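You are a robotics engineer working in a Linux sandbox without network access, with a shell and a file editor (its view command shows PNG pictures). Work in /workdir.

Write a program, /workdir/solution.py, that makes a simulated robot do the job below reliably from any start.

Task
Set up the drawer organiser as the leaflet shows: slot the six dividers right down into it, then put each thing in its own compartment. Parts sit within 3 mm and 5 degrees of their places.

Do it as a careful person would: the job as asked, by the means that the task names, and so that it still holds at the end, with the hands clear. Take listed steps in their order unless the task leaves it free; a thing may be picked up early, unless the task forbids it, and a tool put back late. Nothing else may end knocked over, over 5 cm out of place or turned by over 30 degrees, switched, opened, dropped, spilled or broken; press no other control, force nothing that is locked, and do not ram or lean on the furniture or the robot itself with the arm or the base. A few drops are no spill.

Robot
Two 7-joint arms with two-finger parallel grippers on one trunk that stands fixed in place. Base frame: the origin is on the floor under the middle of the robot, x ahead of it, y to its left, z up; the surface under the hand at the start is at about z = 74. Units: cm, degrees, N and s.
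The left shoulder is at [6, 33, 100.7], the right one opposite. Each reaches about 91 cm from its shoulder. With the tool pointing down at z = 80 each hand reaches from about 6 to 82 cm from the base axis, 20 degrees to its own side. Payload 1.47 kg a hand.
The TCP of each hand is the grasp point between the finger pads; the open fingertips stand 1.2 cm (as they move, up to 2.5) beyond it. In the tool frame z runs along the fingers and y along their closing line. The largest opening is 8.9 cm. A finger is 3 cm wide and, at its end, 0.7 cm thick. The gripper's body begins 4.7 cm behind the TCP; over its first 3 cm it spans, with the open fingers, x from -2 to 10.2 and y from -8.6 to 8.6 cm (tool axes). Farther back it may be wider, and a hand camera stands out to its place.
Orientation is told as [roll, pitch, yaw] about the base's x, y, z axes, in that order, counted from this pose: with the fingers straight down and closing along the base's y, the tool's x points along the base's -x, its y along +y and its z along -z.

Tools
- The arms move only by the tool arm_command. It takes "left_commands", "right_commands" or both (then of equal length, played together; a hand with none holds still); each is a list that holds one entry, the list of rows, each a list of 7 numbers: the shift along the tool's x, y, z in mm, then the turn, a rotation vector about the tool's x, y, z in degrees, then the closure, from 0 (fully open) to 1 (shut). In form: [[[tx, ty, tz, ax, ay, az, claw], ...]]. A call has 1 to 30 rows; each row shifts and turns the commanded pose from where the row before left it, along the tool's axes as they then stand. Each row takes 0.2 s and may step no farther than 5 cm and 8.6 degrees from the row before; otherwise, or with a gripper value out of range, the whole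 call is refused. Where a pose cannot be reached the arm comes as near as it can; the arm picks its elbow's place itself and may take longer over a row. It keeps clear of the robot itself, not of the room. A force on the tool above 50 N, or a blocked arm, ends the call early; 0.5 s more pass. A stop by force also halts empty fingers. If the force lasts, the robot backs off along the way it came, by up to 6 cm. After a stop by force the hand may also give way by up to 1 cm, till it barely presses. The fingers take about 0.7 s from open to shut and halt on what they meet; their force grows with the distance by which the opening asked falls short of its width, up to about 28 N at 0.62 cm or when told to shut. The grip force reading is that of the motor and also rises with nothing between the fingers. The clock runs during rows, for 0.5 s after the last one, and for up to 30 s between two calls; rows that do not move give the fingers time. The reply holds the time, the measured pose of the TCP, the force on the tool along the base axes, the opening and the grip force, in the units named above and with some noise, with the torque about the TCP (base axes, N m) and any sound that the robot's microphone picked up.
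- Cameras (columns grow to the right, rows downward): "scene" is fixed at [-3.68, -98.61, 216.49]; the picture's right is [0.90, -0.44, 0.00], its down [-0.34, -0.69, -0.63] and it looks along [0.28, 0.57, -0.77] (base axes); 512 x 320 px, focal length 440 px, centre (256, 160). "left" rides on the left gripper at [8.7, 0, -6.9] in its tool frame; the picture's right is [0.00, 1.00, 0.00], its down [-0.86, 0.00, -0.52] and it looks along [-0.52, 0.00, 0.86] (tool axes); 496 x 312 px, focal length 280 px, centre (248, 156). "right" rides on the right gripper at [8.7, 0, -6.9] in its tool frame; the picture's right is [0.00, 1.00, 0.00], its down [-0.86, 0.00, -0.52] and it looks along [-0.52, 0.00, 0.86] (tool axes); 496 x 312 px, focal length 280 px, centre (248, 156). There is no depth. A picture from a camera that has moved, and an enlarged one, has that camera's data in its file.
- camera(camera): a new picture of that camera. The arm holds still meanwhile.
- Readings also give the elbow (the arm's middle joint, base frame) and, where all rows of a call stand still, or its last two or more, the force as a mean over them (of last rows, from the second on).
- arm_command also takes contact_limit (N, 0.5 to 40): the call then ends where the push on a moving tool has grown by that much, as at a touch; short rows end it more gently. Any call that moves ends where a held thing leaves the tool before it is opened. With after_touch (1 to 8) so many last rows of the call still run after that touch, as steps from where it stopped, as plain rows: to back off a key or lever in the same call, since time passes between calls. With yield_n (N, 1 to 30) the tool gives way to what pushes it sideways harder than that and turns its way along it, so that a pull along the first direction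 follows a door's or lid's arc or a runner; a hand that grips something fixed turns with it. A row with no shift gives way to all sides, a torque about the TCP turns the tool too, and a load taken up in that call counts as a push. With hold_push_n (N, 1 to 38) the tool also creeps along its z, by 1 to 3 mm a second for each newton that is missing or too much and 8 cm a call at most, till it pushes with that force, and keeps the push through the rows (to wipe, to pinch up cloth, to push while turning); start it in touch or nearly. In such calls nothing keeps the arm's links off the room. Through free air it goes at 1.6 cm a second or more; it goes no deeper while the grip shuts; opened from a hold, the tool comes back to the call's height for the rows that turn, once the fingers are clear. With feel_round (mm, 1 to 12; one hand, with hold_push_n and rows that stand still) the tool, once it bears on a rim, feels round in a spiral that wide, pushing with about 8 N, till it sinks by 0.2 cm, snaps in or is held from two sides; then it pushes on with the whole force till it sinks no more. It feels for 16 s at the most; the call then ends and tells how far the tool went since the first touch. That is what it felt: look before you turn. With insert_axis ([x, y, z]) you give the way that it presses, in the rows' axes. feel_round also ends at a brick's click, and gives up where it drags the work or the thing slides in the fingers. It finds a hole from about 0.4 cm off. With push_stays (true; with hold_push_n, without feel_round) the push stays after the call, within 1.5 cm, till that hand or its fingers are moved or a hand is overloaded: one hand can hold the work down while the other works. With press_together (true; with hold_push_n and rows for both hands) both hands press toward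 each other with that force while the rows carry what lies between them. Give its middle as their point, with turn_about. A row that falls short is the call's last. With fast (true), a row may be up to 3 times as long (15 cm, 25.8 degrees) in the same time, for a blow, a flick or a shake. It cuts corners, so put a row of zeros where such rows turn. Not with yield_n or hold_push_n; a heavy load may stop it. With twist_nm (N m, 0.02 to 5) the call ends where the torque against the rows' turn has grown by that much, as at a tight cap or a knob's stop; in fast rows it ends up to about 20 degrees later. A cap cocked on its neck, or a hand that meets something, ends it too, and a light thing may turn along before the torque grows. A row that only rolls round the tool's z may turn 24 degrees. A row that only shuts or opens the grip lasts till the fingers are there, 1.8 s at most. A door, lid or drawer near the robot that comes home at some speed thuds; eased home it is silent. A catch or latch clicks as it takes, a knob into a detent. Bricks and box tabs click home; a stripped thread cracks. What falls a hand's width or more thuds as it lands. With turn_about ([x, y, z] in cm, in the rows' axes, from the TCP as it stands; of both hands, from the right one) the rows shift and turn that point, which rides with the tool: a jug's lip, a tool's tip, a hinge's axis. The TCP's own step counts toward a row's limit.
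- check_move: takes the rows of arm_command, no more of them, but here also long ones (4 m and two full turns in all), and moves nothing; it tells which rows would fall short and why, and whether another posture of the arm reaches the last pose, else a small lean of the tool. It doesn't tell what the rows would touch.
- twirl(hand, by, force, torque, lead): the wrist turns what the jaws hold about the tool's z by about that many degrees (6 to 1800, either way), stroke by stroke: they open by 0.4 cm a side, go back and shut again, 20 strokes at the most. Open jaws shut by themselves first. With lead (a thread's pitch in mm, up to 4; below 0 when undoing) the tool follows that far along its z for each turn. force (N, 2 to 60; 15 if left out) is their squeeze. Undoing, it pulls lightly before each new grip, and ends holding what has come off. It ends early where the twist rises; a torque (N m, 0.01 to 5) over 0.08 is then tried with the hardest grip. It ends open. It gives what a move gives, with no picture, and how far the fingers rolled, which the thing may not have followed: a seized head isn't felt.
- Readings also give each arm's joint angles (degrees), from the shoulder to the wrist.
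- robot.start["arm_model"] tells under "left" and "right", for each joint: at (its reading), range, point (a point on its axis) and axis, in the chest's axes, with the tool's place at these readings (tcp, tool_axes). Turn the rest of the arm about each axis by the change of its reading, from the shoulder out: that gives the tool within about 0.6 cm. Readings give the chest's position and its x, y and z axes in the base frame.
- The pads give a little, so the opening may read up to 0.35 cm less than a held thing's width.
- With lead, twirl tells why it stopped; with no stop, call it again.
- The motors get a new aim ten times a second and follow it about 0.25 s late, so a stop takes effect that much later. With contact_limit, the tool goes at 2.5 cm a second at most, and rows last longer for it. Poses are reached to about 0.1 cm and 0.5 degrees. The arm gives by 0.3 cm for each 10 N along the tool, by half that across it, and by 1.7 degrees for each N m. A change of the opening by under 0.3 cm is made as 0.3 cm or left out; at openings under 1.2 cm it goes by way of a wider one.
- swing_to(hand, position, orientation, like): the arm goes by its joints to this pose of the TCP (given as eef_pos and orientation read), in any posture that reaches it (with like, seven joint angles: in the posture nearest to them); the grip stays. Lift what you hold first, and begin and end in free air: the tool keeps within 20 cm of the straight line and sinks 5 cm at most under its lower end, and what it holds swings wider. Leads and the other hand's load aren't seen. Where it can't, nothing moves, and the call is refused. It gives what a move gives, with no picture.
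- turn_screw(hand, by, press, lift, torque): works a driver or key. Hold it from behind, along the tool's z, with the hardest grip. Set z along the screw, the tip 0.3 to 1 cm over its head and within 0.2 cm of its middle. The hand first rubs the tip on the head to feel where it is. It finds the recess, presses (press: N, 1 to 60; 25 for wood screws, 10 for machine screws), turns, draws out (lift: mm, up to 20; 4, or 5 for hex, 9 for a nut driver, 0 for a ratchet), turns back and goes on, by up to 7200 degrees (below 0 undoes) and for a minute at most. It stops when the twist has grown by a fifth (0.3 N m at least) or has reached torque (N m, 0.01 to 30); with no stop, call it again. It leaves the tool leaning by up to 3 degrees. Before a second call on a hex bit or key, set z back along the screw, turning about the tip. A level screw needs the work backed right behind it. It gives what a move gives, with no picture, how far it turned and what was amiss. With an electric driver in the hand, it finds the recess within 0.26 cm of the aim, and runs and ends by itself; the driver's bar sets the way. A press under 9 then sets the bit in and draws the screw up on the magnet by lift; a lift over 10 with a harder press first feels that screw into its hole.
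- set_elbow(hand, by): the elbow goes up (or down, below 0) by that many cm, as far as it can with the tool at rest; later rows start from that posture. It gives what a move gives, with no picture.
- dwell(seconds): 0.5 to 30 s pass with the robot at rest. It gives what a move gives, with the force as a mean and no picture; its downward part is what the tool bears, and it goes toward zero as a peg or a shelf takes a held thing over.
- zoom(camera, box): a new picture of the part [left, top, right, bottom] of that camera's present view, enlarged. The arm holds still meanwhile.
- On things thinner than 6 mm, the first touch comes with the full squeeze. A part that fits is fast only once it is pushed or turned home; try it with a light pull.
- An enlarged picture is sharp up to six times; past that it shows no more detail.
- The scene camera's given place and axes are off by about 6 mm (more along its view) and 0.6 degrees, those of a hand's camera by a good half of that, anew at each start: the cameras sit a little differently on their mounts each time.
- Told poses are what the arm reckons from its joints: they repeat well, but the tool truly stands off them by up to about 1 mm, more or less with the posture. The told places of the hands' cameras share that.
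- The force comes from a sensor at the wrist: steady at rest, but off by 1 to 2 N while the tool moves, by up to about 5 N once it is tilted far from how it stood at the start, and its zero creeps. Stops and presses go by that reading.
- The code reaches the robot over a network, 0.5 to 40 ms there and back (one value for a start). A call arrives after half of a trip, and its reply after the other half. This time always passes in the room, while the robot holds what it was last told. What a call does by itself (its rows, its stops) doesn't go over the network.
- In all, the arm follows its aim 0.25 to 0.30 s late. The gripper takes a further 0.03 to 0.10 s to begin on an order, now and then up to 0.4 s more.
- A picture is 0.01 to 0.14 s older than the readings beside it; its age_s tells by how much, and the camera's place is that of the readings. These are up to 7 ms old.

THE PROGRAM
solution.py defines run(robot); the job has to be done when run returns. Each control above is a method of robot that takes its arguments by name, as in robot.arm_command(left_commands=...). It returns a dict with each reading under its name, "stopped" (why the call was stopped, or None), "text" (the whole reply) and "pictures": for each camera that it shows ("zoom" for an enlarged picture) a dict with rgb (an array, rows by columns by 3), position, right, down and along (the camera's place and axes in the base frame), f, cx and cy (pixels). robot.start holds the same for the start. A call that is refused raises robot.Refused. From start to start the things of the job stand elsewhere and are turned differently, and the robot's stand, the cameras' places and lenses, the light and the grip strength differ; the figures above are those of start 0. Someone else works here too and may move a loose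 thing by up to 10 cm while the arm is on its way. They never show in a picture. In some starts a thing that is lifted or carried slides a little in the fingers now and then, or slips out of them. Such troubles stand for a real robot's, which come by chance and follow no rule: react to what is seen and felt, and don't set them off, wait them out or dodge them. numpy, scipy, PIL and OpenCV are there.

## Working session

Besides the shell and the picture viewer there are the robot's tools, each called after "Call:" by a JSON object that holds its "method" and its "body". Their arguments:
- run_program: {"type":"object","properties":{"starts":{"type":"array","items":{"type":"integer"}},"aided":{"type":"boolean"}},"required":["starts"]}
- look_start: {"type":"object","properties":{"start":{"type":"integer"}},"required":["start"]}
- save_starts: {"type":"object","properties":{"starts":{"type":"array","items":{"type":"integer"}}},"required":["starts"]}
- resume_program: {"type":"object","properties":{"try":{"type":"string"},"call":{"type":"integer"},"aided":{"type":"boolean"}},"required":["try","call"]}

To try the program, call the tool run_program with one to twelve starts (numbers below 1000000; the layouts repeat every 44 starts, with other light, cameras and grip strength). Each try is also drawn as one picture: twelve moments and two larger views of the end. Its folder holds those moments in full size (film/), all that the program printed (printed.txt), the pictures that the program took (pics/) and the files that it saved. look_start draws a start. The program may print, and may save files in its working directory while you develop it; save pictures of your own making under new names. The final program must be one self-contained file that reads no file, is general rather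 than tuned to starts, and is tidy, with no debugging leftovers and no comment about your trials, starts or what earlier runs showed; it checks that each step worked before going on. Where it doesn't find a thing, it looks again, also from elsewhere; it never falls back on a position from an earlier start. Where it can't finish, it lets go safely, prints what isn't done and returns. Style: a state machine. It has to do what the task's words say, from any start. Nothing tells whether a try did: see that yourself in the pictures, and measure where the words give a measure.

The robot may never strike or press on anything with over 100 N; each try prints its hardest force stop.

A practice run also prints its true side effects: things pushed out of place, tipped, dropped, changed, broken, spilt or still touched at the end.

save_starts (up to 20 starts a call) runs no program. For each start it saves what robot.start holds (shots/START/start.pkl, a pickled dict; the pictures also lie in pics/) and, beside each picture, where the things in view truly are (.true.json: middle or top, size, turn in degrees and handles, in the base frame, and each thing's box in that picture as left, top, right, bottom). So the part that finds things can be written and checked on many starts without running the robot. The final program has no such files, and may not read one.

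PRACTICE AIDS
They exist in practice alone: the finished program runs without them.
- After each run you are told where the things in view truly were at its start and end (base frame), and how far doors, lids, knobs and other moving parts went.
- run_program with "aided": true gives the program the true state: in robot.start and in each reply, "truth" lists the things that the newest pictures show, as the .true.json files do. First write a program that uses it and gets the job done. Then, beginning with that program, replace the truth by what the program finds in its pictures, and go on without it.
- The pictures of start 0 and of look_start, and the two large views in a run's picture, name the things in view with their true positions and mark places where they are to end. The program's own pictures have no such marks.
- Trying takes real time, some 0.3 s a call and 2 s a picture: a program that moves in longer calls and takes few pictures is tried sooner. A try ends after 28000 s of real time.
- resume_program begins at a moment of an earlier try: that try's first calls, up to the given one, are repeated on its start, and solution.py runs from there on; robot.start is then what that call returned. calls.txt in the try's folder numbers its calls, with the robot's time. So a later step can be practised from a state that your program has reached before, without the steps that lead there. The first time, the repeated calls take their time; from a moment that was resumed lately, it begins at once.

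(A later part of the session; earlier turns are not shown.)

```bash
cd /workdir; cat src/h_job.py
```

```text
# ---------------------------------------------------------------- the job

ATTEMPTS, PATIENCE, TROUBLES = 12, 3, 25
CARRY = 7.6
MISREADINGS = (ValueError, IndexError, cv2.error)    # what a picture without the expected outline may raise

# Where the left camera stands, from the middle of the organiser's rim, with its heading and slant.
CALIBRATION_VIEWS = [((2, 0, 24), 180, 11), ((0, 9, 20), 270, 28), ((0, -9, 20), 90, 28), ((0, 0, 32), 90, 5),
                     ((-7, 0, 22), 25, 25)]
RACK_VIEWS = [((4, 27, 30), 90, 6), ((10, 29, 34), 180, 9)]
LEFT_VIEWS = [((21, 6, 28), 180, 8), ((14, 10, 28), 90, 10)]
# The same for the right camera.
RIGHT_VIEWS = [((21, -10, 28), -180, 8), ((10, -31, 29), -180, 12), ((5, -26, 29), -90, 12), ((-4, -31, 29), -40, 15)]
ORGANISER_VIEWS = [((2, -6, 24), -180, 8), ((2, 6, 24), -180, 8), ((0, -4, 26), -270, 10)]
# What does not show from there is searched again with all the stands shifted.
SEARCH_SHIFTS = [(0, 0, 0), (4, -5, 4), (-5, 5, 3)]
# Where a part may have rolled, from where it was last.
ROLLS = [(0, -13, 0), (0, 13, 0), (11, 0, 0), (-11, 0, 0), (0, 0, 0)]


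class State(Enum):
    SURVEY = auto()
    CHOOSE = auto()
    FIND = auto()
    DECIDE = auto()
    PICK = auto()
    HAND_OVER = auto()
    SLOT = auto()
    PLACE = auto()
    CHECK = auto()
    NUDGE = auto()
    RECOVER = auto()
    INSPECT = auto()
    FINISH = auto()
    DONE = auto()


@dataclass(eq=False)
class Part:
    kind: Kind
    goal: np.ndarray            # in the organiser
    frame: np.ndarray = None    # where it is, if that is known
    last: np.ndarray = None     # else where it was
    touched: bool = False
    placed: bool = False
    attempts: int = 0
    troubles: int = 0
    misses: list = field(default_factory=list)    # grips that did not take it

    def forget(self):
        if self.frame is not None:
            self.last, self.frame = self.frame, None

    def stands_on(self, level):
        return tilt_of(self.frame) < 4 and abs(self.frame[2, 3] - TABLE - level) < 0.3


def spin_of(kind, sweep):
    """The turn that moves a part's ends by so much."""
    return min(10.0, np.degrees(2 * sweep / kind.size[0])) if kind.period else 0.0


class Job:
    def __init__(self, robot):
        link = Link(robot)
        self.left, self.right = self.arms = Arm(link, 'left'), Arm(link, 'right')
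        self.parts = [Part(kind, pose((u, v, FLOOR), turn)) for kind, u, v, turn in LEAFLET]
        self.box = None         # the organiser's pose
        self.part = self.plan = self.arm = None
        self.held = None        # the part's pose in the tool
        self.surveyed = self.inspected = False
        self.rng = np.random.default_rng(0)

    def run(self):
        state, troubles = State.SURVEY, 0
        while state is not State.DONE:
            try:
                note('==', state.name, self.part and self.part.kind.name, self.left.link.readings['t'])  #dbg
                state = getattr(self, state.name.lower())()
            except (Trouble, *MISREADINGS) as trouble:
                print(f'{state.name.capitalize()}: {trouble}')
                note('TROUBLE', trouble)  #dbg
                troubles += 1 if self.surveyed else 10
                if state is State.FINISH:
                    state = State.DONE
                elif troubles > TROUBLES:
                    state = State.FINISH
                else:
                    state = State.RECOVER if self.surveyed else State.SURVEY
        missing = [part.kind.name for part in self.parts if not part.placed]
        print('Not done: ' + ', '.join(missing) if missing else 'All parts are in their places.')

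    # ------------------------------------------------------------ what is where

    def bodies(self, *but):
        parts = [(part.kind.solids, part.frame) for part in self.parts if part.frame is not None and part not in but]
        return [(WALLS, self.box), *parts]

    def rim(self):
        return put(self.box, (0, 0, ORGANISER.size[2]))

    def other(self, arm):
        return self.right if arm is self.left else self.left

    def inside(self, frame):
        return bool((np.abs(put(inv(self.box), frame[:3, 3])[:2]) < (15, 10)).all())

    def at_goal(self, part, frame, shift, turn):
        off = inv(self.box @ part.goal) @ frame
        return norm(off[:2, 3]) < shift and (part.kind.period == 0 or abs(wrap(yaw_of(off), part.kind.period)) < turn)

    def judge_seat(self, part, frame):
        """A divider that was seen in its slots is placed if both its ends are down."""
        seat = self.box @ part.goal
        ends = put(inv(seat) @ frame, [(side * part.kind.size[0] / 2, 0, 0) for side in (-1, 1)])
        note('   ends', ends[:, 2])  #dbg
        part.placed = ends[:, 2].max() < min(0.22 + 0.04 * part.attempts, 0.38)
        part.frame = seat if part.placed else frame

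    def tour(self, arm, stands, middle):
        self.other(arm).park()
        arm.open()
        return [arm.look_from(middle + eye, yaw, slant) for eye, yaw, slant in stands]

    def move_box(self, box):
        """Take a new pose of the organiser; what is in it goes along."""
        for part in self.parts:
            if part.frame is not None and self.inside(part.frame):
                part.frame = box @ inv(self.box) @ part.frame
        self.box = box

    def track_box(self, views, kind, others, reach=0.6):
        """Follow the organiser, which may slide, by its rim or by the grid of its dividers."""
        found = follow(views, kind, self.box, (reach, reach, 0, 0, 0, 2.5 * reach), others)
        note('   track', inv(self.box) @ found.frame, found.support, found.points)  #dbg
        if not found.good():
            raise Trouble('the organiser is not where it was')
        self.move_box(found.frame)

    def track_grid(self, views, *more):
        things = [(solids, frame) for solids, frame in self.bodies() if not any(solids is kind.solids for kind in DIVIDERS)]
        self.track_box(views, GRID, [*things, *more])

    def search_box(self):
        for eye in ((52, 8, 120), (44, 0, 125), (58, 18, 120)):
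            views = self.tour(self.left, [(eye, 180, 5)], np.zeros(3))
            score, found = search(views, ORGANISER, (20, 85, -40, 50), TABLE, np.arange(-120, -59, 2))[0]
            note('box', score, found)  #dbg
            if score > 0.3 and found.good(0.3):
                return found.frame
        raise Trouble('the organiser is not to be seen')

    def search_parts(self, views, parts, area, mask):
        """Look for each of the parts in the views; the untouched and plain ones first, so that they rule out their places."""
        for part in parts:
            part.before = part.frame  #dbg
            part.forget()
        for part in sorted(parts, key=lambda part: (part.touched, SEARCH_ORDER.index(part.kind))):
            kind = part.kind
            level, yaws = (RACK, np.arange(-10, 11)) if kind in DIVIDERS else (TRAY, np.arange(0, kind.period or 1, 10))
            score, found = search(views, kind, area, TABLE + level, yaws, mask + self.bodies()[1:])[0]
            note('search', kind.name, score, found, truth(kind, found.frame), '' if part.before is None else ('moved', norm((found.frame - part.before)[:2, 3])))  #dbg
            if kind is LONG:    # its ends may be out of sight
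                seen = score > 0.18 and found.good(0.1)
            else:
                seen = score * found.support ** 2 > (0.03 if kind is PUNCH else 0.06) and found.good(0.3)
            if seen:
                part.frame = found.frame

    def search_around(self, part, middle):
        """Search a part together with the other loose ones of its sort: dividers on the left, things all round."""
        (x, y, _), mask = self.rim(), [(ORGANISER.solids, self.box)]
        loose = [other for other in self.parts if not other.placed and (other.kind in DIVIDERS) == (part.kind in DIVIDERS)]
        if part.kind in DIVIDERS:
            self.search_parts(self.tour(self.left, RACK_VIEWS, middle), loose, (x - 22, x + 32, y + 13, y + 50), mask)
            return
        views = self.tour(self.left, LEFT_VIEWS, middle) + self.tour(self.right, RIGHT_VIEWS, middle)
        area = x - 22, x + 32, y - 56, y + 28
        self.search_parts(views, loose, area, mask)
        if part.frame is None:
            self.search_parts(views + self.tour(self.right, ORGANISER_VIEWS, middle), [part], area, [])

    def search_fallen(self, part, shift, support):
        """Search a part in any pose, round where it was last. A divider may simply be in its slots."""
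        near = pose(shift) @ part.last
        middle = np.r_[put(near, part.kind.middle)[:2], TABLE + 2.5]
        arm = min(self.arms, key=lambda arm: norm(arm.shoulder - middle))
        self.other(arm).park()
        arm.open()
        views = arm.look_round(middle)
        if part.kind in DIVIDERS:
            found = follow(views, part.kind, self.box @ part.goal, (0, 0.3, 0.4, 0, 1.2, 0), self.bodies(part))
            note('in slots', part.kind.name, found, truth(part.kind, found.frame))  #dbg
            if found.good(0.55):
                self.judge_seat(part, found.frame)
                return
        found = locate(views, part.kind, pose(middle, yaw_of(near)), self.bodies(part), self.rng)
        note('fallen', part.kind.name, found, 'tilt', tilt_of(found.frame), truth(part.kind, found.frame))  #dbg
        if found.good(support):
            part.frame = found.frame

    def look_along(self, part):
        """From the side a divider shows its ends and notches. The short one's middle notch lies toward its notched end."""
        kind = part.kind
        around = put(part.frame, block(kind.size[0] + 5, 1, 0, 3).points)
        view = self.left.look_from(put(part.frame, (0, 0, 19)) + (0, 14, 0), 270, 38, around)
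        found = follow([view], kind, part.frame, (2.5 if kind is LONG else 0.4, 0.3, 0, 0, 0, 1), self.bodies(part))
        note('along', found, truth(kind, found.frame))  #dbg
        if not found.good(0.35):
            raise Trouble(f'the {kind.name} is not where it was')
        part.frame = found.frame
        if kind is SHORT:
            side = np.sign(put(inv(found.frame), view.eye)[1]) * SHEET / 2
            spots = put(found.frame, [(x, side, 0.8) for x in (-0.475, 0.475, -1.6, 1.6)])
            colours = view.sample(cv2.blur(view.lab, (3, 3)), view.project(spots))
            notched, plain = np.linalg.norm(colours[:2] - colours[2:].mean(0), axis=1)
            note('notch', notched, plain)  #dbg
            part.frame = found.frame @ pose(yaw=0 if notched > plain else 180)

    def look_down_on(self, arm, part):
        """Measure where a thing stands in the organiser, from straight above it."""
        kind, middle = part.kind, put(part.frame, (0, 0, 3))
        yaw = arm.where()[3] if norm((arm.where()[:3] - middle)[:2]) < 5 else arm.middle_yaw(middle)
        arm.open()
        view = arm.look_from(middle + 19 * UP - 3 * heading(yaw), yaw, 9)
        self.track_grid([view])
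        found = follow([view], kind, part.frame, (0.9, 0.9, 0, 0, 0, spin_of(kind, 0.55)), self.bodies(part))
        note('checked', kind.name, arm.name, 'BAY' * (not self.at_goal(part, part.frame, 1, 45)), inv(part.frame) @ found.frame, 'off', inv(self.box @ part.goal) @ found.frame, [found.support], found.points, truth(kind, found.frame))  #dbg
        if not found.good():
            raise Trouble(f'the {kind.name} is not in its compartment')
        part.frame = found.frame
        shift, turn = min(0.17 + 0.015 * part.attempts, 0.26), min(2.6 + 0.2 * part.attempts, 4)
        part.placed = self.at_goal(part, found.frame, shift, turn)

    # ------------------------------------------------------------ the states

    def survey(self):
        """Find the organiser, and with it learn how each camera sits on its hand."""
        for arm in self.arms:
            arm.move(at_least(arm.where(), HIGH), arm.rest)
        self.box = self.search_box()
        boxes = []
        for arm in self.arms[::-1]:
            stands = [((x, y * arm.side, z), yaw * arm.side, slant) for (x, y, z), yaw, slant in CALIBRATION_VIEWS]
            error, found = calibrate(self.tour(arm, stands, self.rim()), self.box)
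            note(arm.name, found)  #dbg
            if not found.good(0.7):
                raise Trouble('the organiser does not show clearly')
            arm.mount_error, self.box = error, found.frame
            boxes.append(found.frame)
        middle = (boxes[0][:3, 3] + boxes[1][:3, 3]) / 2
        self.box = pose((*middle[:2], TABLE), (yaw_of(boxes[0]) + yaw_of(boxes[1])) / 2)
        for arm, box in zip(self.arms[::-1], boxes):
            arm.bias = box[:3, 3] - self.box[:3, 3]
        self.surveyed = True
        return State.CHOOSE

    def choose(self):
        """Take the leaflet's next part. A thing that keeps failing waits till the others are out of its way."""
        waiting = [part for part in self.parts if not part.placed]
        needed_first = [part for part in waiting[:1] if part.kind in DIVIDERS]
        choices = [part for part in needed_first or waiting if part.attempts < ATTEMPTS and part.troubles < 2 * PATIENCE]
        if not choices:
            return State.FINISH if self.inspected or needed_first else State.INSPECT
        self.part, self.inspected = min(choices, key=lambda part: part.troubles // PATIENCE), False
        self.part.attempts += 1
        return State.FIND

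    def find(self):
        """Search the part if its place is not known. One that was touched may have fallen, any other may have been moved."""
        part = self.part
        if part.frame is None and part.touched:
            self.search_fallen(part, (0, 0, 0), 0.5)
        for shift in SEARCH_SHIFTS:
            if part.frame is None:
                self.search_around(part, self.rim() + shift)
        for shift in ROLLS:
            if part.frame is None and part.last is not None:
                self.search_fallen(part, shift, 0.5 if any(shift) else 0.3)
        if part.frame is None:
            raise Trouble(f'the {part.kind.name} is not to be seen')
        if part.kind in (LONG, SHORT) and part.stands_on(RACK) and not self.inside(part.frame):
            self.look_along(part)
        return State.CHOOSE if part.placed else State.DECIDE

    def decide(self):
        """Choose a hand and a grip."""
        part = self.part
        if part.kind not in DIVIDERS and part.stands_on(FLOOR) and self.at_goal(part, part.frame, 1.2, 25):
            return State.NUDGE
        plans = (Planner(self.arms, part, self.box, self.bodies(part), plays).plan() for plays in (ROOMY, TIGHT))
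        self.plan = next(filter(None, plans), None)
        if self.plan is None:
            raise Trouble(f'there is no way to grip the {part.kind.name}')
        self.arm = self.plan.arm
        show_plan(self.plan, part)  #dbg
        return State.PICK

    def aim(self, from_afar):
        """Look at the part and correct the grip. Tells whether the plan still holds. A divider's ends show only from afar."""
< truncated lines 303-318 >
...f.part.kind is LONG else 80
            self.right.stand(self.rim() - 31 * heading(yaw) + 21 * UP, yaw - 360, 55)
        else:
            self.other(self.arm).park()

    def pick(self):
        """Go down to the part in stages, with a look before each, and lift it."""
        part, plan, arm = self.part, self.plan, self.arm
        depth = part.kind.heights(part.frame).max() - put(tool_pose(plan.pick), tip_of(plan.hold.width) * UP)[2]
        high = max(SAFE - plan.pick[2], depth + 2.5)
        self.make_way()
        arm.grip(plan.opening)
        arm.fly(backed(plan.pick, high))
        if not self.aim(from_afar=True):
            return State.CHOOSE
        arm.go(backed(plan.pick, high), backed(plan.pick, depth + 1.5), limit=8)
        if not self.aim(from_afar=False):
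            arm.go(backed(plan.pick, high))
            return State.CHOOSE
        part.misses.append(plan.pick)
        self.close_on(arm, backed(plan.pick, depth + 1.5), plan.pick, plan.hold.width)
        part.misses.pop()
        part.forget()
        self.held = squared(arm.tool(), tool_pose(plan.pick)) @ inv(plan.hold.tool)
        arm.rise(1.5)
        return self.onward()

    def close_on(self, arm, before, grip, width):
        kind, self.part.touched = self.part.kind, True
        arm.go(before, grip, step=0.5, limit=6)
        arm.settle(grip)
        arm.grip(width - 1.0)
        note('gripped', arm.opening(), width, arm.read('grasp_force'), arm.read('contact_force'))  #dbg
        if not width - min(width / 2, 0.55) < arm.opening() < width + 0.3:
            raise Trouble(f'the fingers did not close on the {kind.name}')

    def onward(self):
        return State.HAND_OVER if self.plan.then else State.SLOT if self.part.kind in DIVIDERS else State.PLACE

    def carry(self, target):
        """Take what the hand holds over everything else."""
        lowest = self.part.kind.heights(self.arm.tool() @ self.held).min()
        self.arm.travel(target, max(target[2], self.arm.where()[2] + TABLE + CARRY - lowest), step=2.5)

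    def take_over(self, plan):
        """The other hand goes to the offered part in stages, with a look before each, and grips it."""
        giver, taker, grip, kind = self.arm, plan.arm, plan.pick, self.part.kind
        taker.grip(plan.opening)
        taker.fly(withdrawn(grip, 12))
        tries = []
        for back in (8, 4):
            taker.go(withdrawn(grip, back), step=1.5, limit=8)
            view = taker.look()
            view.covers += hand_bodies(giver.tool(), giver.opening())
            tries.append(fit([view], kind, giver.tool() @ self.held, (0.8, 0.25, 0.8, 1.5, 5, 1.5), pivot=giver.tool()))
            found = max(tries, key=lambda found: found.support + 0.15 * (found is tries[-1]))
            note('offered', self.held, '->', inv(giver.tool()) @ found.frame, found.support, found.points, truth(kind, found.frame))  #dbg
            if not found.good(0.2):
                raise Trouble(f'the {kind.name} is not to be seen in the fingers')
            self.held, grip = inv(giver.tool()) @ found.frame, coordinates(found.frame @ plan.hold.tool, grip[3])
        self.close_on(taker, withdrawn(grip, 4), grip, plan.hold.width)
        self.arm, self.plan, self.held = taker, plan, squared(taker.tool(), tool_pose(grip)) @ inv(plan.hold.tool)

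    def hand_over(self):
        """Pass the part to the other hand. Whichever hand is without it afterwards backs away."""
        self.carry(self.plan.then.offer)
        try:
            self.take_over(self.plan.then)
        finally:
            self.other(self.arm).back_away()
        self.make_way()
        return self.onward()

    def side_view(self, *more):
        """A picture from the right camera, brought into line with the left by the organiser's rim."""
        view = self.right.look(put(self.box, block(31, 21, 0, 8).points))
        view.covers += hand_bodies(self.left.tool(), self.left.opening())
        box = follow([view], ORGANISER, self.box, (0.8, 0.8, 0, 0, 0, 2), more)
        note('   side box', inv(self.box) @ box.frame, box.support)  #dbg
        if not box.good(0.3):
            raise Trouble('the organiser is not where it was')
        view.shift(self.box @ inv(box.frame))
        return view

    def watch(self):
        """See where the organiser stands and how the divider lies in the fingers."""
        arm, kind = self.left, self.part.kind
        frame = arm.tool() @ self.held
        own = arm.look()
        self.track_box([own], ORGANISER, [(kind.solids, frame)])
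        side = self.side_view((kind.solids, frame))
        found = follow([side], kind, frame, (1.5, 0, 1.8, 0, 8, 0), pivot=arm.tool())
        both = fit([side, own], kind, found.frame, (0.2, 0, 0.2, 0, 0.5, 0), pivot=arm.tool())
        note('watch', self.held, '->', inv(arm.tool()) @ found.frame, [found.support], found.points, 'both', inv(arm.tool()) @ both.frame, both.support, truth(kind, both.frame))  #dbg
        if not found.good(0.3):
            raise Trouble(f'the {kind.name} is not to be seen in the fingers')
        self.held = inv(arm.tool()) @ both.frame

    def feed(self, seat):
        """Lower the divider step by step. Gives None once it is down, else the moment about the grip that held it up."""
        arm = self.left
        arm.go(raised(seat, 3.7), step=0.5)
        arm.settle(raised(seat, 3.7), 0.03, 0.2, 5)
        force, moment = arm.read('contact_force'), arm.read('moment')
        for height in (2.7, 2.2, 1.6, 1.0, 0.35):
            stopped = arm.move(raised(arm.where(), seat[2] + height - arm.where()[2]), step=0.3, limit=8)
            push, tip = (arm.read('contact_force') - force)[2], (arm.read('moment') - moment) @ arm.tool()[:3, 1]
            note('   down', height, arm.where() - seat, 'F', arm.read('contact_force') - force, 'M', arm.read('moment') - moment, 'tip', tip)  #dbg
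            if stopped or push > 4 or (push > 1.5 and abs(tip) > 0.22):
                return tip
        arm.press(2.5, force, 5, 0.2)
        return None

    def slot(self):
        """Put a divider into its slots. An end that catches on the rim is moved inward, then to either side."""
        part, arm = self.part, self.left
        self.carry(raised(self.plan.place, CARRY))
        arm.go(raised(self.plan.place, 4.4))
        inward = 0.0
        for across in (0, 0, 0, 0.13, -0.13, 0, 0.2, -0.2):
            self.watch()
            seat = bring(part.kind, arm.tool() @ self.held, self.box @ part.goal, arm.where())
            seat[:3] += pose(yaw=seat[3] + 180)[:3, :3] @ (inward, across, 0)
            tip = self.feed(seat)
            if tip is None:
                break
            note('BLOCKED', tip, inward, across)  #dbg
            inward = float(np.clip(inward - 0.1 * np.sign(tip), -0.2, 0.2)) if across == 0 else 0.0
            arm.rise(seat[2] + 4.4 - arm.where()[2])
        else:
            raise Trouble(f'the {part.kind.name} does not go into its slots')
        self.held, part.frame = None, self.box @ part.goal
        arm.let_go(1.6)
        return State.CHECK

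    def slide_in(self, view):
        """How far the thing has slid down in the fingers; None if that does not show."""
        frame = view.tool @ self.held
        fingertips = pose(put(view.tool, (0, 0, 1.5)), yaw_of(view.tool))
        found = follow([view], self.part.kind, frame, (0.15, 0.1, 1.0, 0, 3, 0), self.bodies(self.part), fingertips)
        note('   slide', (frame - found.frame)[2, 3], found.support, truth(self.part.kind, frame))  #dbg
        return max(0.0, (frame - found.frame)[2, 3] - 0.1) if found.good(0.2) else None

    def release_pose(self, slide):
        """Where to open the fingers: as low as they have the room for it."""
        kind, width, bodies = self.part.kind, self.plan.hold.width, self.bodies(self.part)
        place = raised(bring(kind, self.arm.tool() @ self.held, self.box @ self.plan.goal, self.arm.where()), slide)
        height = min(release_height(place, width, bodies), release_height(place, width, bodies, 0.03) + 0.2)
        note('   release', height)  #dbg
        if height == np.inf:
            raise Trouble(f'there is no room to set the {kind.name} down')
        return raised(place, height)

    def place(self):
        """Lower a thing into its compartment, with a look from above and one more just before the floor."""
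        part, plan, arm = self.part, self.plan, self.arm
        self.carry(raised(plan.place, CARRY))
        view = arm.look()
        self.track_grid([view], (part.kind.solids, view.tool @ self.held))
        slide = self.slide_in(view)
        if slide is None:
            raise Trouble(f'the {part.kind.name} is not to be seen in the fingers')
        target = self.release_pose(slide)
        above = at_least(target, plan.place[2] + 4.6)
        arm.go(raised(target, arm.where()[2] - target[2]), above, step=1.5, limit=6)
        arm.settle(above)
        arm.go(raised(target, 0.4), step=0.4, limit=5)
        newer = self.slide_in(arm.look())
        target = self.release_pose(slide if newer is None else newer)
        if not arm.move(target, step=0.2, limit=4):
            arm.settle(target)
        self.held, part.frame = None, self.box @ plan.goal
        arm.let_go(plan.hold.width + 0.6)
        return State.CHECK

    def check(self):
        """See that a divider is right down, or that a thing stands in the middle of its compartment."""
        part, kind = self.part, self.part.kind
        if kind not in DIVIDERS:
            self.look_down_on(self.arm, part)
            return State.CHOOSE
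        view = self.side_view()
        found = fit([view], kind, part.frame, (0, 0, 0.3, 0, 1, 0), self.bodies(part))
        if not found.good(0.6):
            found = follow([view], kind, part.frame, (0.3, 0, 2.0, 0, 8, 0), self.bodies(part))
        note('seated', inv(part.frame) @ found.frame, '[0 0]', [found.support], found.points, truth(kind, part.frame))  #dbg
        if not found.good():
            raise Trouble(f'the {kind.name} is not in its slots')
        self.judge_seat(part, found.frame)
        return State.CHOOSE

    def nudge(self):
        """Slide a thing to its place: in a grip if it stands out above the rim, else with the fingertips on its top."""
        part, kind, bodies = self.part, self.part.kind, self.bodies(self.part)
        depth = min(kind.depth, FLOOR + kind.size[2] - ORGANISER.size[2] - 0.25)
        gripped = depth > 0.5
        depth, grips, play = (depth, kind.grips, 0.9) if gripped else (0.0, {90: 3.5 if kind is TAPE else 2.5}, 0.0)
        obstacles = [body for body in bodies if gripped or body[0] is not WALLS]
        options = [(clearance(tool_pose(q), (hold.width, hold.width + play), obstacles, 0.4) - 0.02 * abs(q[4]) -
                    0.001 * abs(q[3] - arm.middle_yaw(q)), arm, hold.width, q)
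                   for hold, arm in itertools.product(top_holds(kind, PITCHES[:5], depth, grips), self.arms)
                   for _, q in grasps(arm, kind, part.frame, hold)]
        if not options:
            raise Trouble(f'the {kind.name} is out of reach')
        _, arm, width, touch = max(options, key=lambda option: option[0])
        self.arm = arm
        self.other(arm).park()
        arm.grip(width + play)
        arm.fly(at_least(touch, SAFE))
        arm.go(raised(touch, depth + 0.4), step=0.8, limit=6)
        arm.settle(raised(touch, depth + 0.4))
        if gripped:
            self.close_on(arm, raised(touch, depth + 0.4), touch, width)
        else:
            arm.press(2.5, arm.read('contact_force'), 8, 0.13)
        end = raised(bring(kind, part.frame, self.box @ part.goal, np.r_[touch[:2], arm.where()[2:]]), 0.15 * gripped)
        note('nudge', gripped, arm.where() - touch, 'F', arm.read('contact_force'), 'by', end - arm.where())  #dbg
        arm.move(end, step=0.2, limit=8)
        arm.settle(end, 0.05, 0.7, 3)
        note('nudged', arm.where() - end, 'F', arm.read('contact_force'))  #dbg
        part.frame = self.box @ part.goal
        arm.let_go(width + 0.7 * play)
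        return State.CHECK

    def take_back(self):
        """Bring a part back to where it was picked up and lower it till it touches. A lost one lies a little way back."""
        arm, plan = self.arm, self.plan
        way_back = (plan.pick - arm.where())[:3] * (1, 1, 0)
        if arm.holds() and plan.offer is None and norm(way_back) > 1:
            with suppress(Trouble):
                arm.travel(backed(plan.pick, CARRY), max(plan.pick[2] + CARRY, arm.where()[2]), step=2.5)
                arm.settle(backed(plan.pick, CARRY))
        if arm.holds():
            lowest = self.part.kind.heights(arm.tool() @ self.held).min()
            arm.move(backed(arm.where(), TABLE - lowest), step=0.5, limit=4)
            way_back *= 0
        self.part.last, self.held = pose(3 * way_back / max(3, norm(way_back))) @ arm.tool() @ self.held, None

    def empty_hands(self):
        if self.held is not None:
            self.take_back()
        for arm in self.arms:
            if arm.holds() or arm.where()[2] < SAFE - 0.5:
                arm.let_go(min(arm.opening() + 0.8, OPEN))

    def recover(self):
        """Empty the hands, then look again for the organiser and for all that is loose."""
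        self.part.troubles += 1
        self.empty_hands()
        if not self.part.placed:
            self.part.forget()
        try:
            self.track_box(self.tour(self.left, CALIBRATION_VIEWS[:1], self.rim()), ORGANISER, [], 2.0)
        except Trouble:
            self.move_box(self.search_box())
            self.track_box(self.tour(self.left, CALIBRATION_VIEWS[:1], self.rim()), ORGANISER, [], 2.0)
        note('   box', self.box, truth(ORGANISER, self.box))  #dbg
        return State.CHOOSE

    def inspect(self):
        """Look it all over once more, and look closely at whatever seems to have moved."""
        self.inspected = True
        views = self.tour(self.right, ORGANISER_VIEWS, self.rim())
        self.track_grid(views)
        for part in self.parts:
            if part.placed and part.kind not in DIVIDERS:
                found = follow(views, part.kind, part.frame, (0.4, 0.4, 0, 0, 0, spin_of(part.kind, 0.2)), self.bodies(part))
                note('final', part.kind.name, inv(self.box @ part.goal) @ found.frame, found.support, truth(part.kind, self.box @ part.goal))  #dbg
                if not found.good() or not self.at_goal(part, found.frame, 0.22, 3.5):
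                    self.part, part.placed = part, False
                    self.arm = min(self.arms, key=lambda arm: norm(arm.shoulder - part.frame[:3, 3]))
                    self.other(self.arm).park()
                    self.look_down_on(self.arm, part)
        return State.CHOOSE

    def finish(self):
        self.empty_hands()
        for arm in self.arms:
            arm.park()
        return State.DONE


def run(robot):
    Job(robot).run()
```

```bash
cd /workdir; sed -n 298,322p src/h_job.py; cat src/d_vision.py
```

```text
        show_plan(self.plan, part)  #dbg
        return State.PICK

    def aim(self, from_afar):
        """Look at the part and correct the grip. Tells whether the plan still holds. A divider's ends show only from afar."""
        part, plan, kind = self.part, self.plan, self.part.kind
        spans = (0.3 * from_afar if kind in DIVIDERS else 1.0, 1.0, 0, 0, 0, spin_of(kind, 0.5))
        pivot = pose(put(part.frame, kind.middle), yaw_of(part.frame))
        found = fit([self.arm.look()], kind, part.frame, spans, self.bodies(part), pivot)
        note('above', kind.name, 'high' if self.arm.where()[2] > SAFE - 0.3 else 'low', found, (found.frame - part.frame)[:3, 3], truth(kind, found.frame))  #dbg
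        shift, turn = norm((found.frame - part.frame)[:3, 3]), yaw_of(found.frame @ inv(part.frame))
        if not found.good(0.15 if shift < 0.2 else 0.4):
            raise Trouble(f'the {kind.name} is not where it was')
        part.frame = found.frame
        plan.pick = coordinates(part.frame @ plan.hold.tool, plan.pick[3])
        return shift < 0.4 and abs(turn) < 5

    def make_way(self):
        """The idle hand keeps out of the way; where a divider is to be slotted, its camera watches from the side."""
        if self.part.kind in DIVIDERS and self.plan.then is None:
            yaw = 62 if self.part.kind is LONG else 80
            self.right.stand(self.rim() - 31 * heading(yaw) + 21 * UP, yaw - 360, 55)
        else:
            self.other(self.arm).park()



# ---------------------------------------------------------------- seeing

CAMERA_TILT = 31.14
CAMERA_MOUNT = pose((8.676, 0, -6.928), pitch=-CAMERA_TILT) @ pose(yaw=90)
STEP = 0.5


class View:
    """A hand camera's picture with the tool's pose and the error of the camera's mount."""

    def __init__(self, picture, tcp, opening, mount_error):
        self.rgb = np.asarray(picture['rgb'], np.float32)[..., :3] / 255
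        self.lab = cv2.cvtColor(self.rgb, cv2.COLOR_RGB2Lab)
        self.size = np.array(self.rgb.shape[1::-1])
        self.focal, self.centre = picture['f'], np.array([picture['cx'], picture['cy']]) - 0.5
        axes = Rotation.from_matrix(np.column_stack([picture['right'], picture['down'], picture['along']]))
        self.tool = pose_of(axes.as_matrix() @ CAMERA_MOUNT[:3, :3].T, tcp)
        self.opening = opening
        self.covers = [(FINGER, self.tool @ frame) for frame in finger_frames(opening)]
        self.likenesses = {}
        self.mount(mount_error)

    def mount(self, error):
        self.camera = self.tool @ twist(error) @ CAMERA_MOUNT
        self.eye = self.camera[:3, 3]

    def shift(self, correction):
        self.camera = correction @ self.camera
        self.eye = self.camera[:3, 3]

    def project(self, points):
        local = (points - self.eye) @ self.camera[:3, :3]
        return local[..., :2] / np.maximum(local[..., 2:], 0.5) * self.focal + self.centre

    def inside(self, pixels, margin=2):
        return ((pixels >= margin) & (pixels <= self.size - 1 - margin)).all(-1)

    def hidden(self, points, bodies, margin):
        out = np.zeros(len(points), bool)
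        for solids, frame in bodies:
            back = inv(frame)
            local, eye = put(back, points), put(back, self.eye)
            for solid in solids:
                out |= solid.hides(local, eye, margin)
        return out

    def sample(self, image, pixels):
        flat = pixels.reshape(len(pixels), -1, 2).astype(np.float32)
        out = cv2.remap(image, flat, None, cv2.INTER_LINEAR, borderMode=cv2.BORDER_REPLICATE)
        return out.reshape(pixels.shape[:-1] + image.shape[2:])

    def likeness(self, tint):
        """How well each pixel has the tint, from 0 to 1. In glare a colour fades toward white, which counts for less."""
        if tint not in self.likenesses:
            soft = cv2.GaussianBlur(self.rgb, (0, 0), 0.6)
            logs, bright, full = np.log(soft + 0.047), self.rgb.max(2), np.array([tint.red, tint.blue])
            colour = logs[..., ::2] - logs[..., 1:2]
            left = np.clip(colour @ full / (full @ full), np.interp(soft.max(2), (0.9, 0.96), (1, 0.1)), 1)
            off = np.linalg.norm(colour - left[..., None] * full, axis=2)
            spread = (0.12 + 0.12 * np.hypot(tint.red, tint.blue + 0.15)) * (0.35 + 0.65 * left)
            lit = np.clip(2.5 * bright / max(tint.darkest, 1e-3) - 1.5, 0, 1) * np.clip(3 - 2 * bright / tint.brightest, 0, 1)
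            self.likenesses[tint] = (np.exp(-0.5 * (off / spread) ** 2) * lit * (0.6 + 0.4 * left)).astype(np.float32)
        return self.likenesses[tint]

    def free_pixels(self):
        """1 where nothing of the hands is in the way."""
        free = np.zeros(self.size[::-1], np.float32)
        free[3:-3, 3:-3] = 1
        for solids, frame in self.covers:
            for solid in solids:
                hull = cv2.convexHull(self.project(put(frame, solid.points)).clip(-3000, 3000).astype(np.int32))
                cv2.fillConvexPoly(free, hull, 0)
        return cv2.erode(free, np.ones((7, 7)))


def outline(view, solids, frame, others):
    """Points of a shape (in its own frame) that show as edges, with their outward normals in the picture."""
    eye = put(inv(frame), view.eye)
    found, normals = [np.zeros((0, 3))], [np.zeros((0, 2))]
    for solid in solids:
        sight = eye - solid.points[0]
        if solid.normal is not None and sight @ solid.normal < 0.25 * norm(sight):
            continue
        world = put(frame, solid.points)
        depth = (world - view.eye) @ view.camera[:3, 2]
        if depth.min() < 1:
            continue
        pixels = view.project(world)
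        first = cv2.convexHull(pixels.astype(np.float32), returnPoints=False).ravel()
        second = np.roll(first, -1)
        along = pixels[second] - pixels[first]
        length = np.maximum(np.linalg.norm(along, axis=1), 1e-6)
        ends = np.cumsum(length)
        marks = np.arange(1.0, ends[-1], np.clip(ends[-1] / 130, 3.0, 6.0))
        if len(first) <= 6:
            marks = np.concatenate([marks, *[(ends - share * length)[length > 2.5] for share in (0.35, 0.5, 0.65)]])
        edge = np.searchsorted(ends, marks)
        share = 1 - (ends[edge] - marks) / length[edge]
        a, b = first[edge], second[edge]
        share = (share / depth[b] / (share / depth[b] + (1 - share) / depth[a]))[:, None]
        points = solid.points[a] * (1 - share) + solid.points[b] * share
        keep = ~view.hidden(put(frame, points), [([other for other in solids if other is not solid], frame)], -0.06)
        found.append(points[keep])
        normals.append((along[edge, ::-1] * [1, -1] / length[edge, None])[keep] * (-1 if solid.hole else 1))
    points, normals = np.vstack(found), np.vstack(normals)
    world = put(frame, points)
    keep = view.inside(view.project(world)) & ~view.hidden(world, others, 0.12)
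    return points[keep], normals[keep]


def edge_strength(view, pixels, normals, tint, reach):
    """How sharply the colour changes at offsets along each normal, and how well the tint ends there."""
    offsets = np.arange(-reach - 2, reach + 2 + STEP / 2, STEP)
    line = pixels[:, None] + normals[:, None] * offsets[:, None]
    beside = (normals[:, ::-1] * [1, -1])[:, None, None] * np.array([-1.2, 0, 1.2])[:, None]
    colours = view.sample(view.lab, line[:, :, None] + beside).mean(2)
    slope = gaussian_filter1d(colours, 0.8 / STEP, axis=1, order=1) / STEP
    alike, trim = view.sample(view.likeness(tint), line), int(2 / STEP)
    ends = 0.3 + 0.7 * alike[:, :-2 * trim] * (1 - 0.7 * alike[:, 2 * trim:])
    return np.linalg.norm(slope, axis=2)[:, trim:-trim], ends


def nearest_edges(view, pixels, normals, tint, reach):
    """The offset of the best edge near each point, and a weight from 0 (none) to 1 (clear)."""
    strength, ends = edge_strength(view, pixels, normals, tint, reach)
    offsets = np.linspace(-reach, reach, strength.shape[1])[1:-1]
    before, here, after = strength[:, :-2], strength[:, 1:-1], strength[:, 2:]
    weight = np.where((here >= before) & (here > after), here ** 2 / (here ** 2 + 1.5 ** 2), 0)
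    best = (weight * np.sqrt(here) * ends[:, 1:-1] * np.exp(-2 * (offsets / reach) ** 2)).argmax(1)
    before, here, after, weight = (a[np.arange(len(best)), best] for a in (before, here, after, weight))
    fine = 0.5 * (before - after) / np.minimum(before - 2 * here + after, -1e-6)
    return offsets[best] + STEP * np.clip(fine, -0.5, 0.5), weight


@dataclass
class Fit:
    """A pose, with the share of the outline that lies on edges, counted for the way in which it is held least."""
    frame: np.ndarray
    support: float = 0.0
    points: int = 0

    def good(self, support=0.4):
        return self.points >= 30 and self.support >= support


def best_cell(strengths, ends, slopes, spans, reach):
    """Try a grid of changes of pose and give the one that lays the outline on the most edges."""
    swing = np.percentile(np.abs(slopes), 85, axis=0) * spans
    ways = np.argsort(-swing)[:3]
    pitch = max(1.0, (np.prod(2 * swing[ways] + 1) / 25000) ** (1 / 3))
    counts = 2 * np.round(swing[ways] / pitch).astype(int) + 1
    grid = np.array(list(itertools.product(*[np.linspace(-1, 1, n) * (n > 1) for n in counts])))
    score = gaussian_filter1d(ends * strengths / (strengths + 4), 0.5 * pitch / STEP, axis=1)
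    score -= 0.5 * gaussian_filter1d(score, 4 * pitch / STEP, axis=1)
    total = np.zeros(len(grid))
    moves = (grid * spans[ways]).astype(np.float32)
    for row, slope in zip(score, slopes[:, ways].astype(np.float32)):
        total += row.take(((moves @ slope + reach) / STEP + 0.5).astype(int), mode='clip')
    change = np.zeros(6)
    change[ways] = moves[(total * (1 - 0.04 * (grid ** 2).sum(1))).argmax()]
    return change


def fit(views, kind, frame, spans, others=(), pivot=None):
    """Lay a shape's outline on the pictures' edges.

    The spans tell how far it may shift and turn along each axis of the pivot (its own frame if none).
    """
    spans = np.asarray(spans, float)
    free = np.flatnonzero(spans)
    pivot = frame if pivot is None else pivot
    local = inv(pivot) @ frame
    change, result = np.zeros(6), Fit(frame)
    for reach in (None, 3.0, 2.5, 2.0, 2.0):
        frame = pivot @ twist(change) @ local
        seen = []
        for view in views:
            points, normals = outline(view, kind.solids, frame, [*others, *view.covers])
            if len(points):
                pixels = view.project(put(frame, points))
                slopes = np.zeros((len(points), 6))
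                for way in free:
                    nudged = pivot @ twist(change + 0.01 * np.eye(6)[way]) @ local
                    slopes[:, way] = ((view.project(put(nudged, points)) - pixels) * normals).sum(1) / 0.01
                seen.append((view, pixels, normals, slopes))
        if sum(len(item[1]) for item in seen) < 12:
            return Fit(frame)
        slopes = np.vstack([item[3] for item in seen])
        if reach is None:
            reach = float(np.ceil(min(np.percentile(np.abs(slopes) @ spans, 90), 90))) + 2
            edges = np.hstack([edge_strength(*item[:3], kind.tint, reach) for item in seen])
            change = best_cell(*edges, slopes, spans, reach)
            continue
        offsets, clear = np.hstack([nearest_edges(*item[:3], kind.tint, reach) for item in seen])
        slopes, step, pull = slopes[:, free], np.zeros(len(free)), 1 / spans[free] ** 2
        for _ in range(5):
            weights = clear / (1 + ((offsets - slopes @ step) / (0.3 * reach)) ** 2) ** 2
            normal = slopes.T @ (slopes * weights[:, None]) + np.diag(pull)
            step = np.linalg.solve(normal, slopes.T @ (weights * offsets) - pull * change[free])
        change[free] += step
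        met = clear * np.exp(-((offsets - slopes @ step) / 1.3) ** 4)
        support = (met @ slopes ** 2 / ((slopes ** 2).sum(0) + 1e-9)).min()
        result = Fit(pivot @ twist(change) @ local, float(support), len(offsets))
    return result


def follow(views, kind, frame, spans, others=(), pivot=None):
    """The best of a wide, a middling and a narrow fit, since any one of them may settle on the wrong edges."""
    tries = [fit(views, kind, frame, share * np.array(spans), others, pivot) for share in (1, 0.55, 0.2)]
    return max(tries, key=lambda found: found.support)


CELL = 0.2


def top_maps(views, tint, plane):
    """The tint's likeness and the edges' direction (as a doubled angle) on a level plane, as a mean of the views."""
    total, count = np.zeros((3, *plane.shape[:2]), np.float32), np.zeros(plane.shape[:2], np.float32)
    for view in views:
        pixels = view.project(plane)
        sight = view.eye - plane
        seen = view.sample(view.free_pixels(), pixels) * (sight[..., 2] > 0.8 * np.hypot(sight[..., 0], sight[..., 1]))
        if seen.any():
            lab = view.sample(view.lab, pixels)
            dx, dy = cv2.Sobel(lab, -1, 0, 1) / 8, cv2.Sobel(lab, -1, 1, 0) / 8
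            xx, yy, xy = (dx * dx).sum(2), (dy * dy).sum(2), (dx * dy).sum(2)
            scale = 1 / (xx + yy + 2.0 ** 2)
            total += seen * np.array([view.sample(view.likeness(tint), pixels), (xx - yy) * scale, 2 * xy * scale])
            count += seen
    return total / (count + 0.3)


def templates(mark, yaw):
    """What top_maps shows of an outline: its colour against the surroundings, and its edges.

    For a thin strip, edges that run on past its ends count against it.
    """
    half_size = mark.points.max(0)
    longer = mark.points * [1 + 3 * (half_size[1] < 0.5) / half_size[0], 1, 1]
    half = np.ceil(np.abs(put(pose(yaw=yaw), longer)).max(0)[:2] / CELL).astype(int) + 6
    drawn = []
    for points in (mark.points, longer):
        fill = np.zeros(4 * (2 * half + 1), np.float32)
        corners = put(pose(yaw=yaw), points)[:, :2] / CELL + half
        cv2.fillConvexPoly(fill, np.round((corners + 0.5)[:, ::-1] * 4 - 0.5).astype(np.int32), 1)
        fill = cv2.resize(fill, None, fx=0.25, fy=0.25, interpolation=cv2.INTER_AREA)
        dx, dy = cv2.Sobel(fill, -1, 0, 1), cv2.Sobel(fill, -1, 1, 0)
        drawn.append(np.array([fill, dx * dx - dy * dy, 2 * dx * dy, dx * dx + dy * dy]))
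    own, beyond = drawn[0], drawn[1] - drawn[0]
    around = cv2.dilate(own[0], np.ones((9, 9))) - own[0]
    return own[0] / own[0].sum() - 0.5 * around / around.sum(), *(own[1:3] - 1.5 * beyond[1:3]) / own[3].sum()


def search(views, kind, area, level, yaws, others=(), count=30):
    """The likeliest fits of a part that stands on a level within an area, away from the other bodies."""
    xs, ys = np.arange(*area[:2], CELL), np.arange(*area[2:], CELL)
    plane = np.dstack(np.broadcast_arrays(xs[:, None], ys, level + kind.mark.points[0, 2]))
    maps = top_maps(views, kind.tint, plane)
    for solids, frame in others:
        shadow = np.vstack([put(frame, solid.points) for solid in solids])[:, :2]
        taken = np.zeros(plane.shape[:2], np.uint8)
        cv2.fillConvexPoly(taken, cv2.convexHull(np.round((shadow - plane[0, 0, :2]) / CELL)[:, ::-1].astype(np.int32)), 1)
        maps[:, cv2.dilate(taken, np.ones((3, 3))) > 0] = 0
    scores = []
    for yaw in yaws:
        colour, *edges = [cv2.filter2D(image, -1, template, borderType=cv2.BORDER_CONSTANT)
                          for image, template in zip(maps, templates(kind.mark, yaw))]
        scores.append(np.maximum(colour, 0) ** 0.7 * np.maximum(sum(edges), 0))
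    score, turn, found = np.max(scores, axis=0), np.argmax(scores, axis=0), []
    for _ in range(count):
        cell = np.unravel_index(score.argmax(), score.shape)
        if found and score[cell] * 0.8 < max(rough * result.support for rough, result in found):
            break
        spin = 0 if kind.period == 0 else min(8, 40 / kind.size[0])
        guess = pose((*plane[cell][:2], level), yaws[turn[cell]])
        found.append((float(score[cell]), fit(views, kind, guess, (0.5, 0.5, 0, 0, 0, spin), others)))
        score[np.hypot(xs[:, None] - xs[cell[0]], ys - ys[cell[1]]) < 3] = 0
    return sorted(found, key=lambda item: -item[0] * item[1].support)
```

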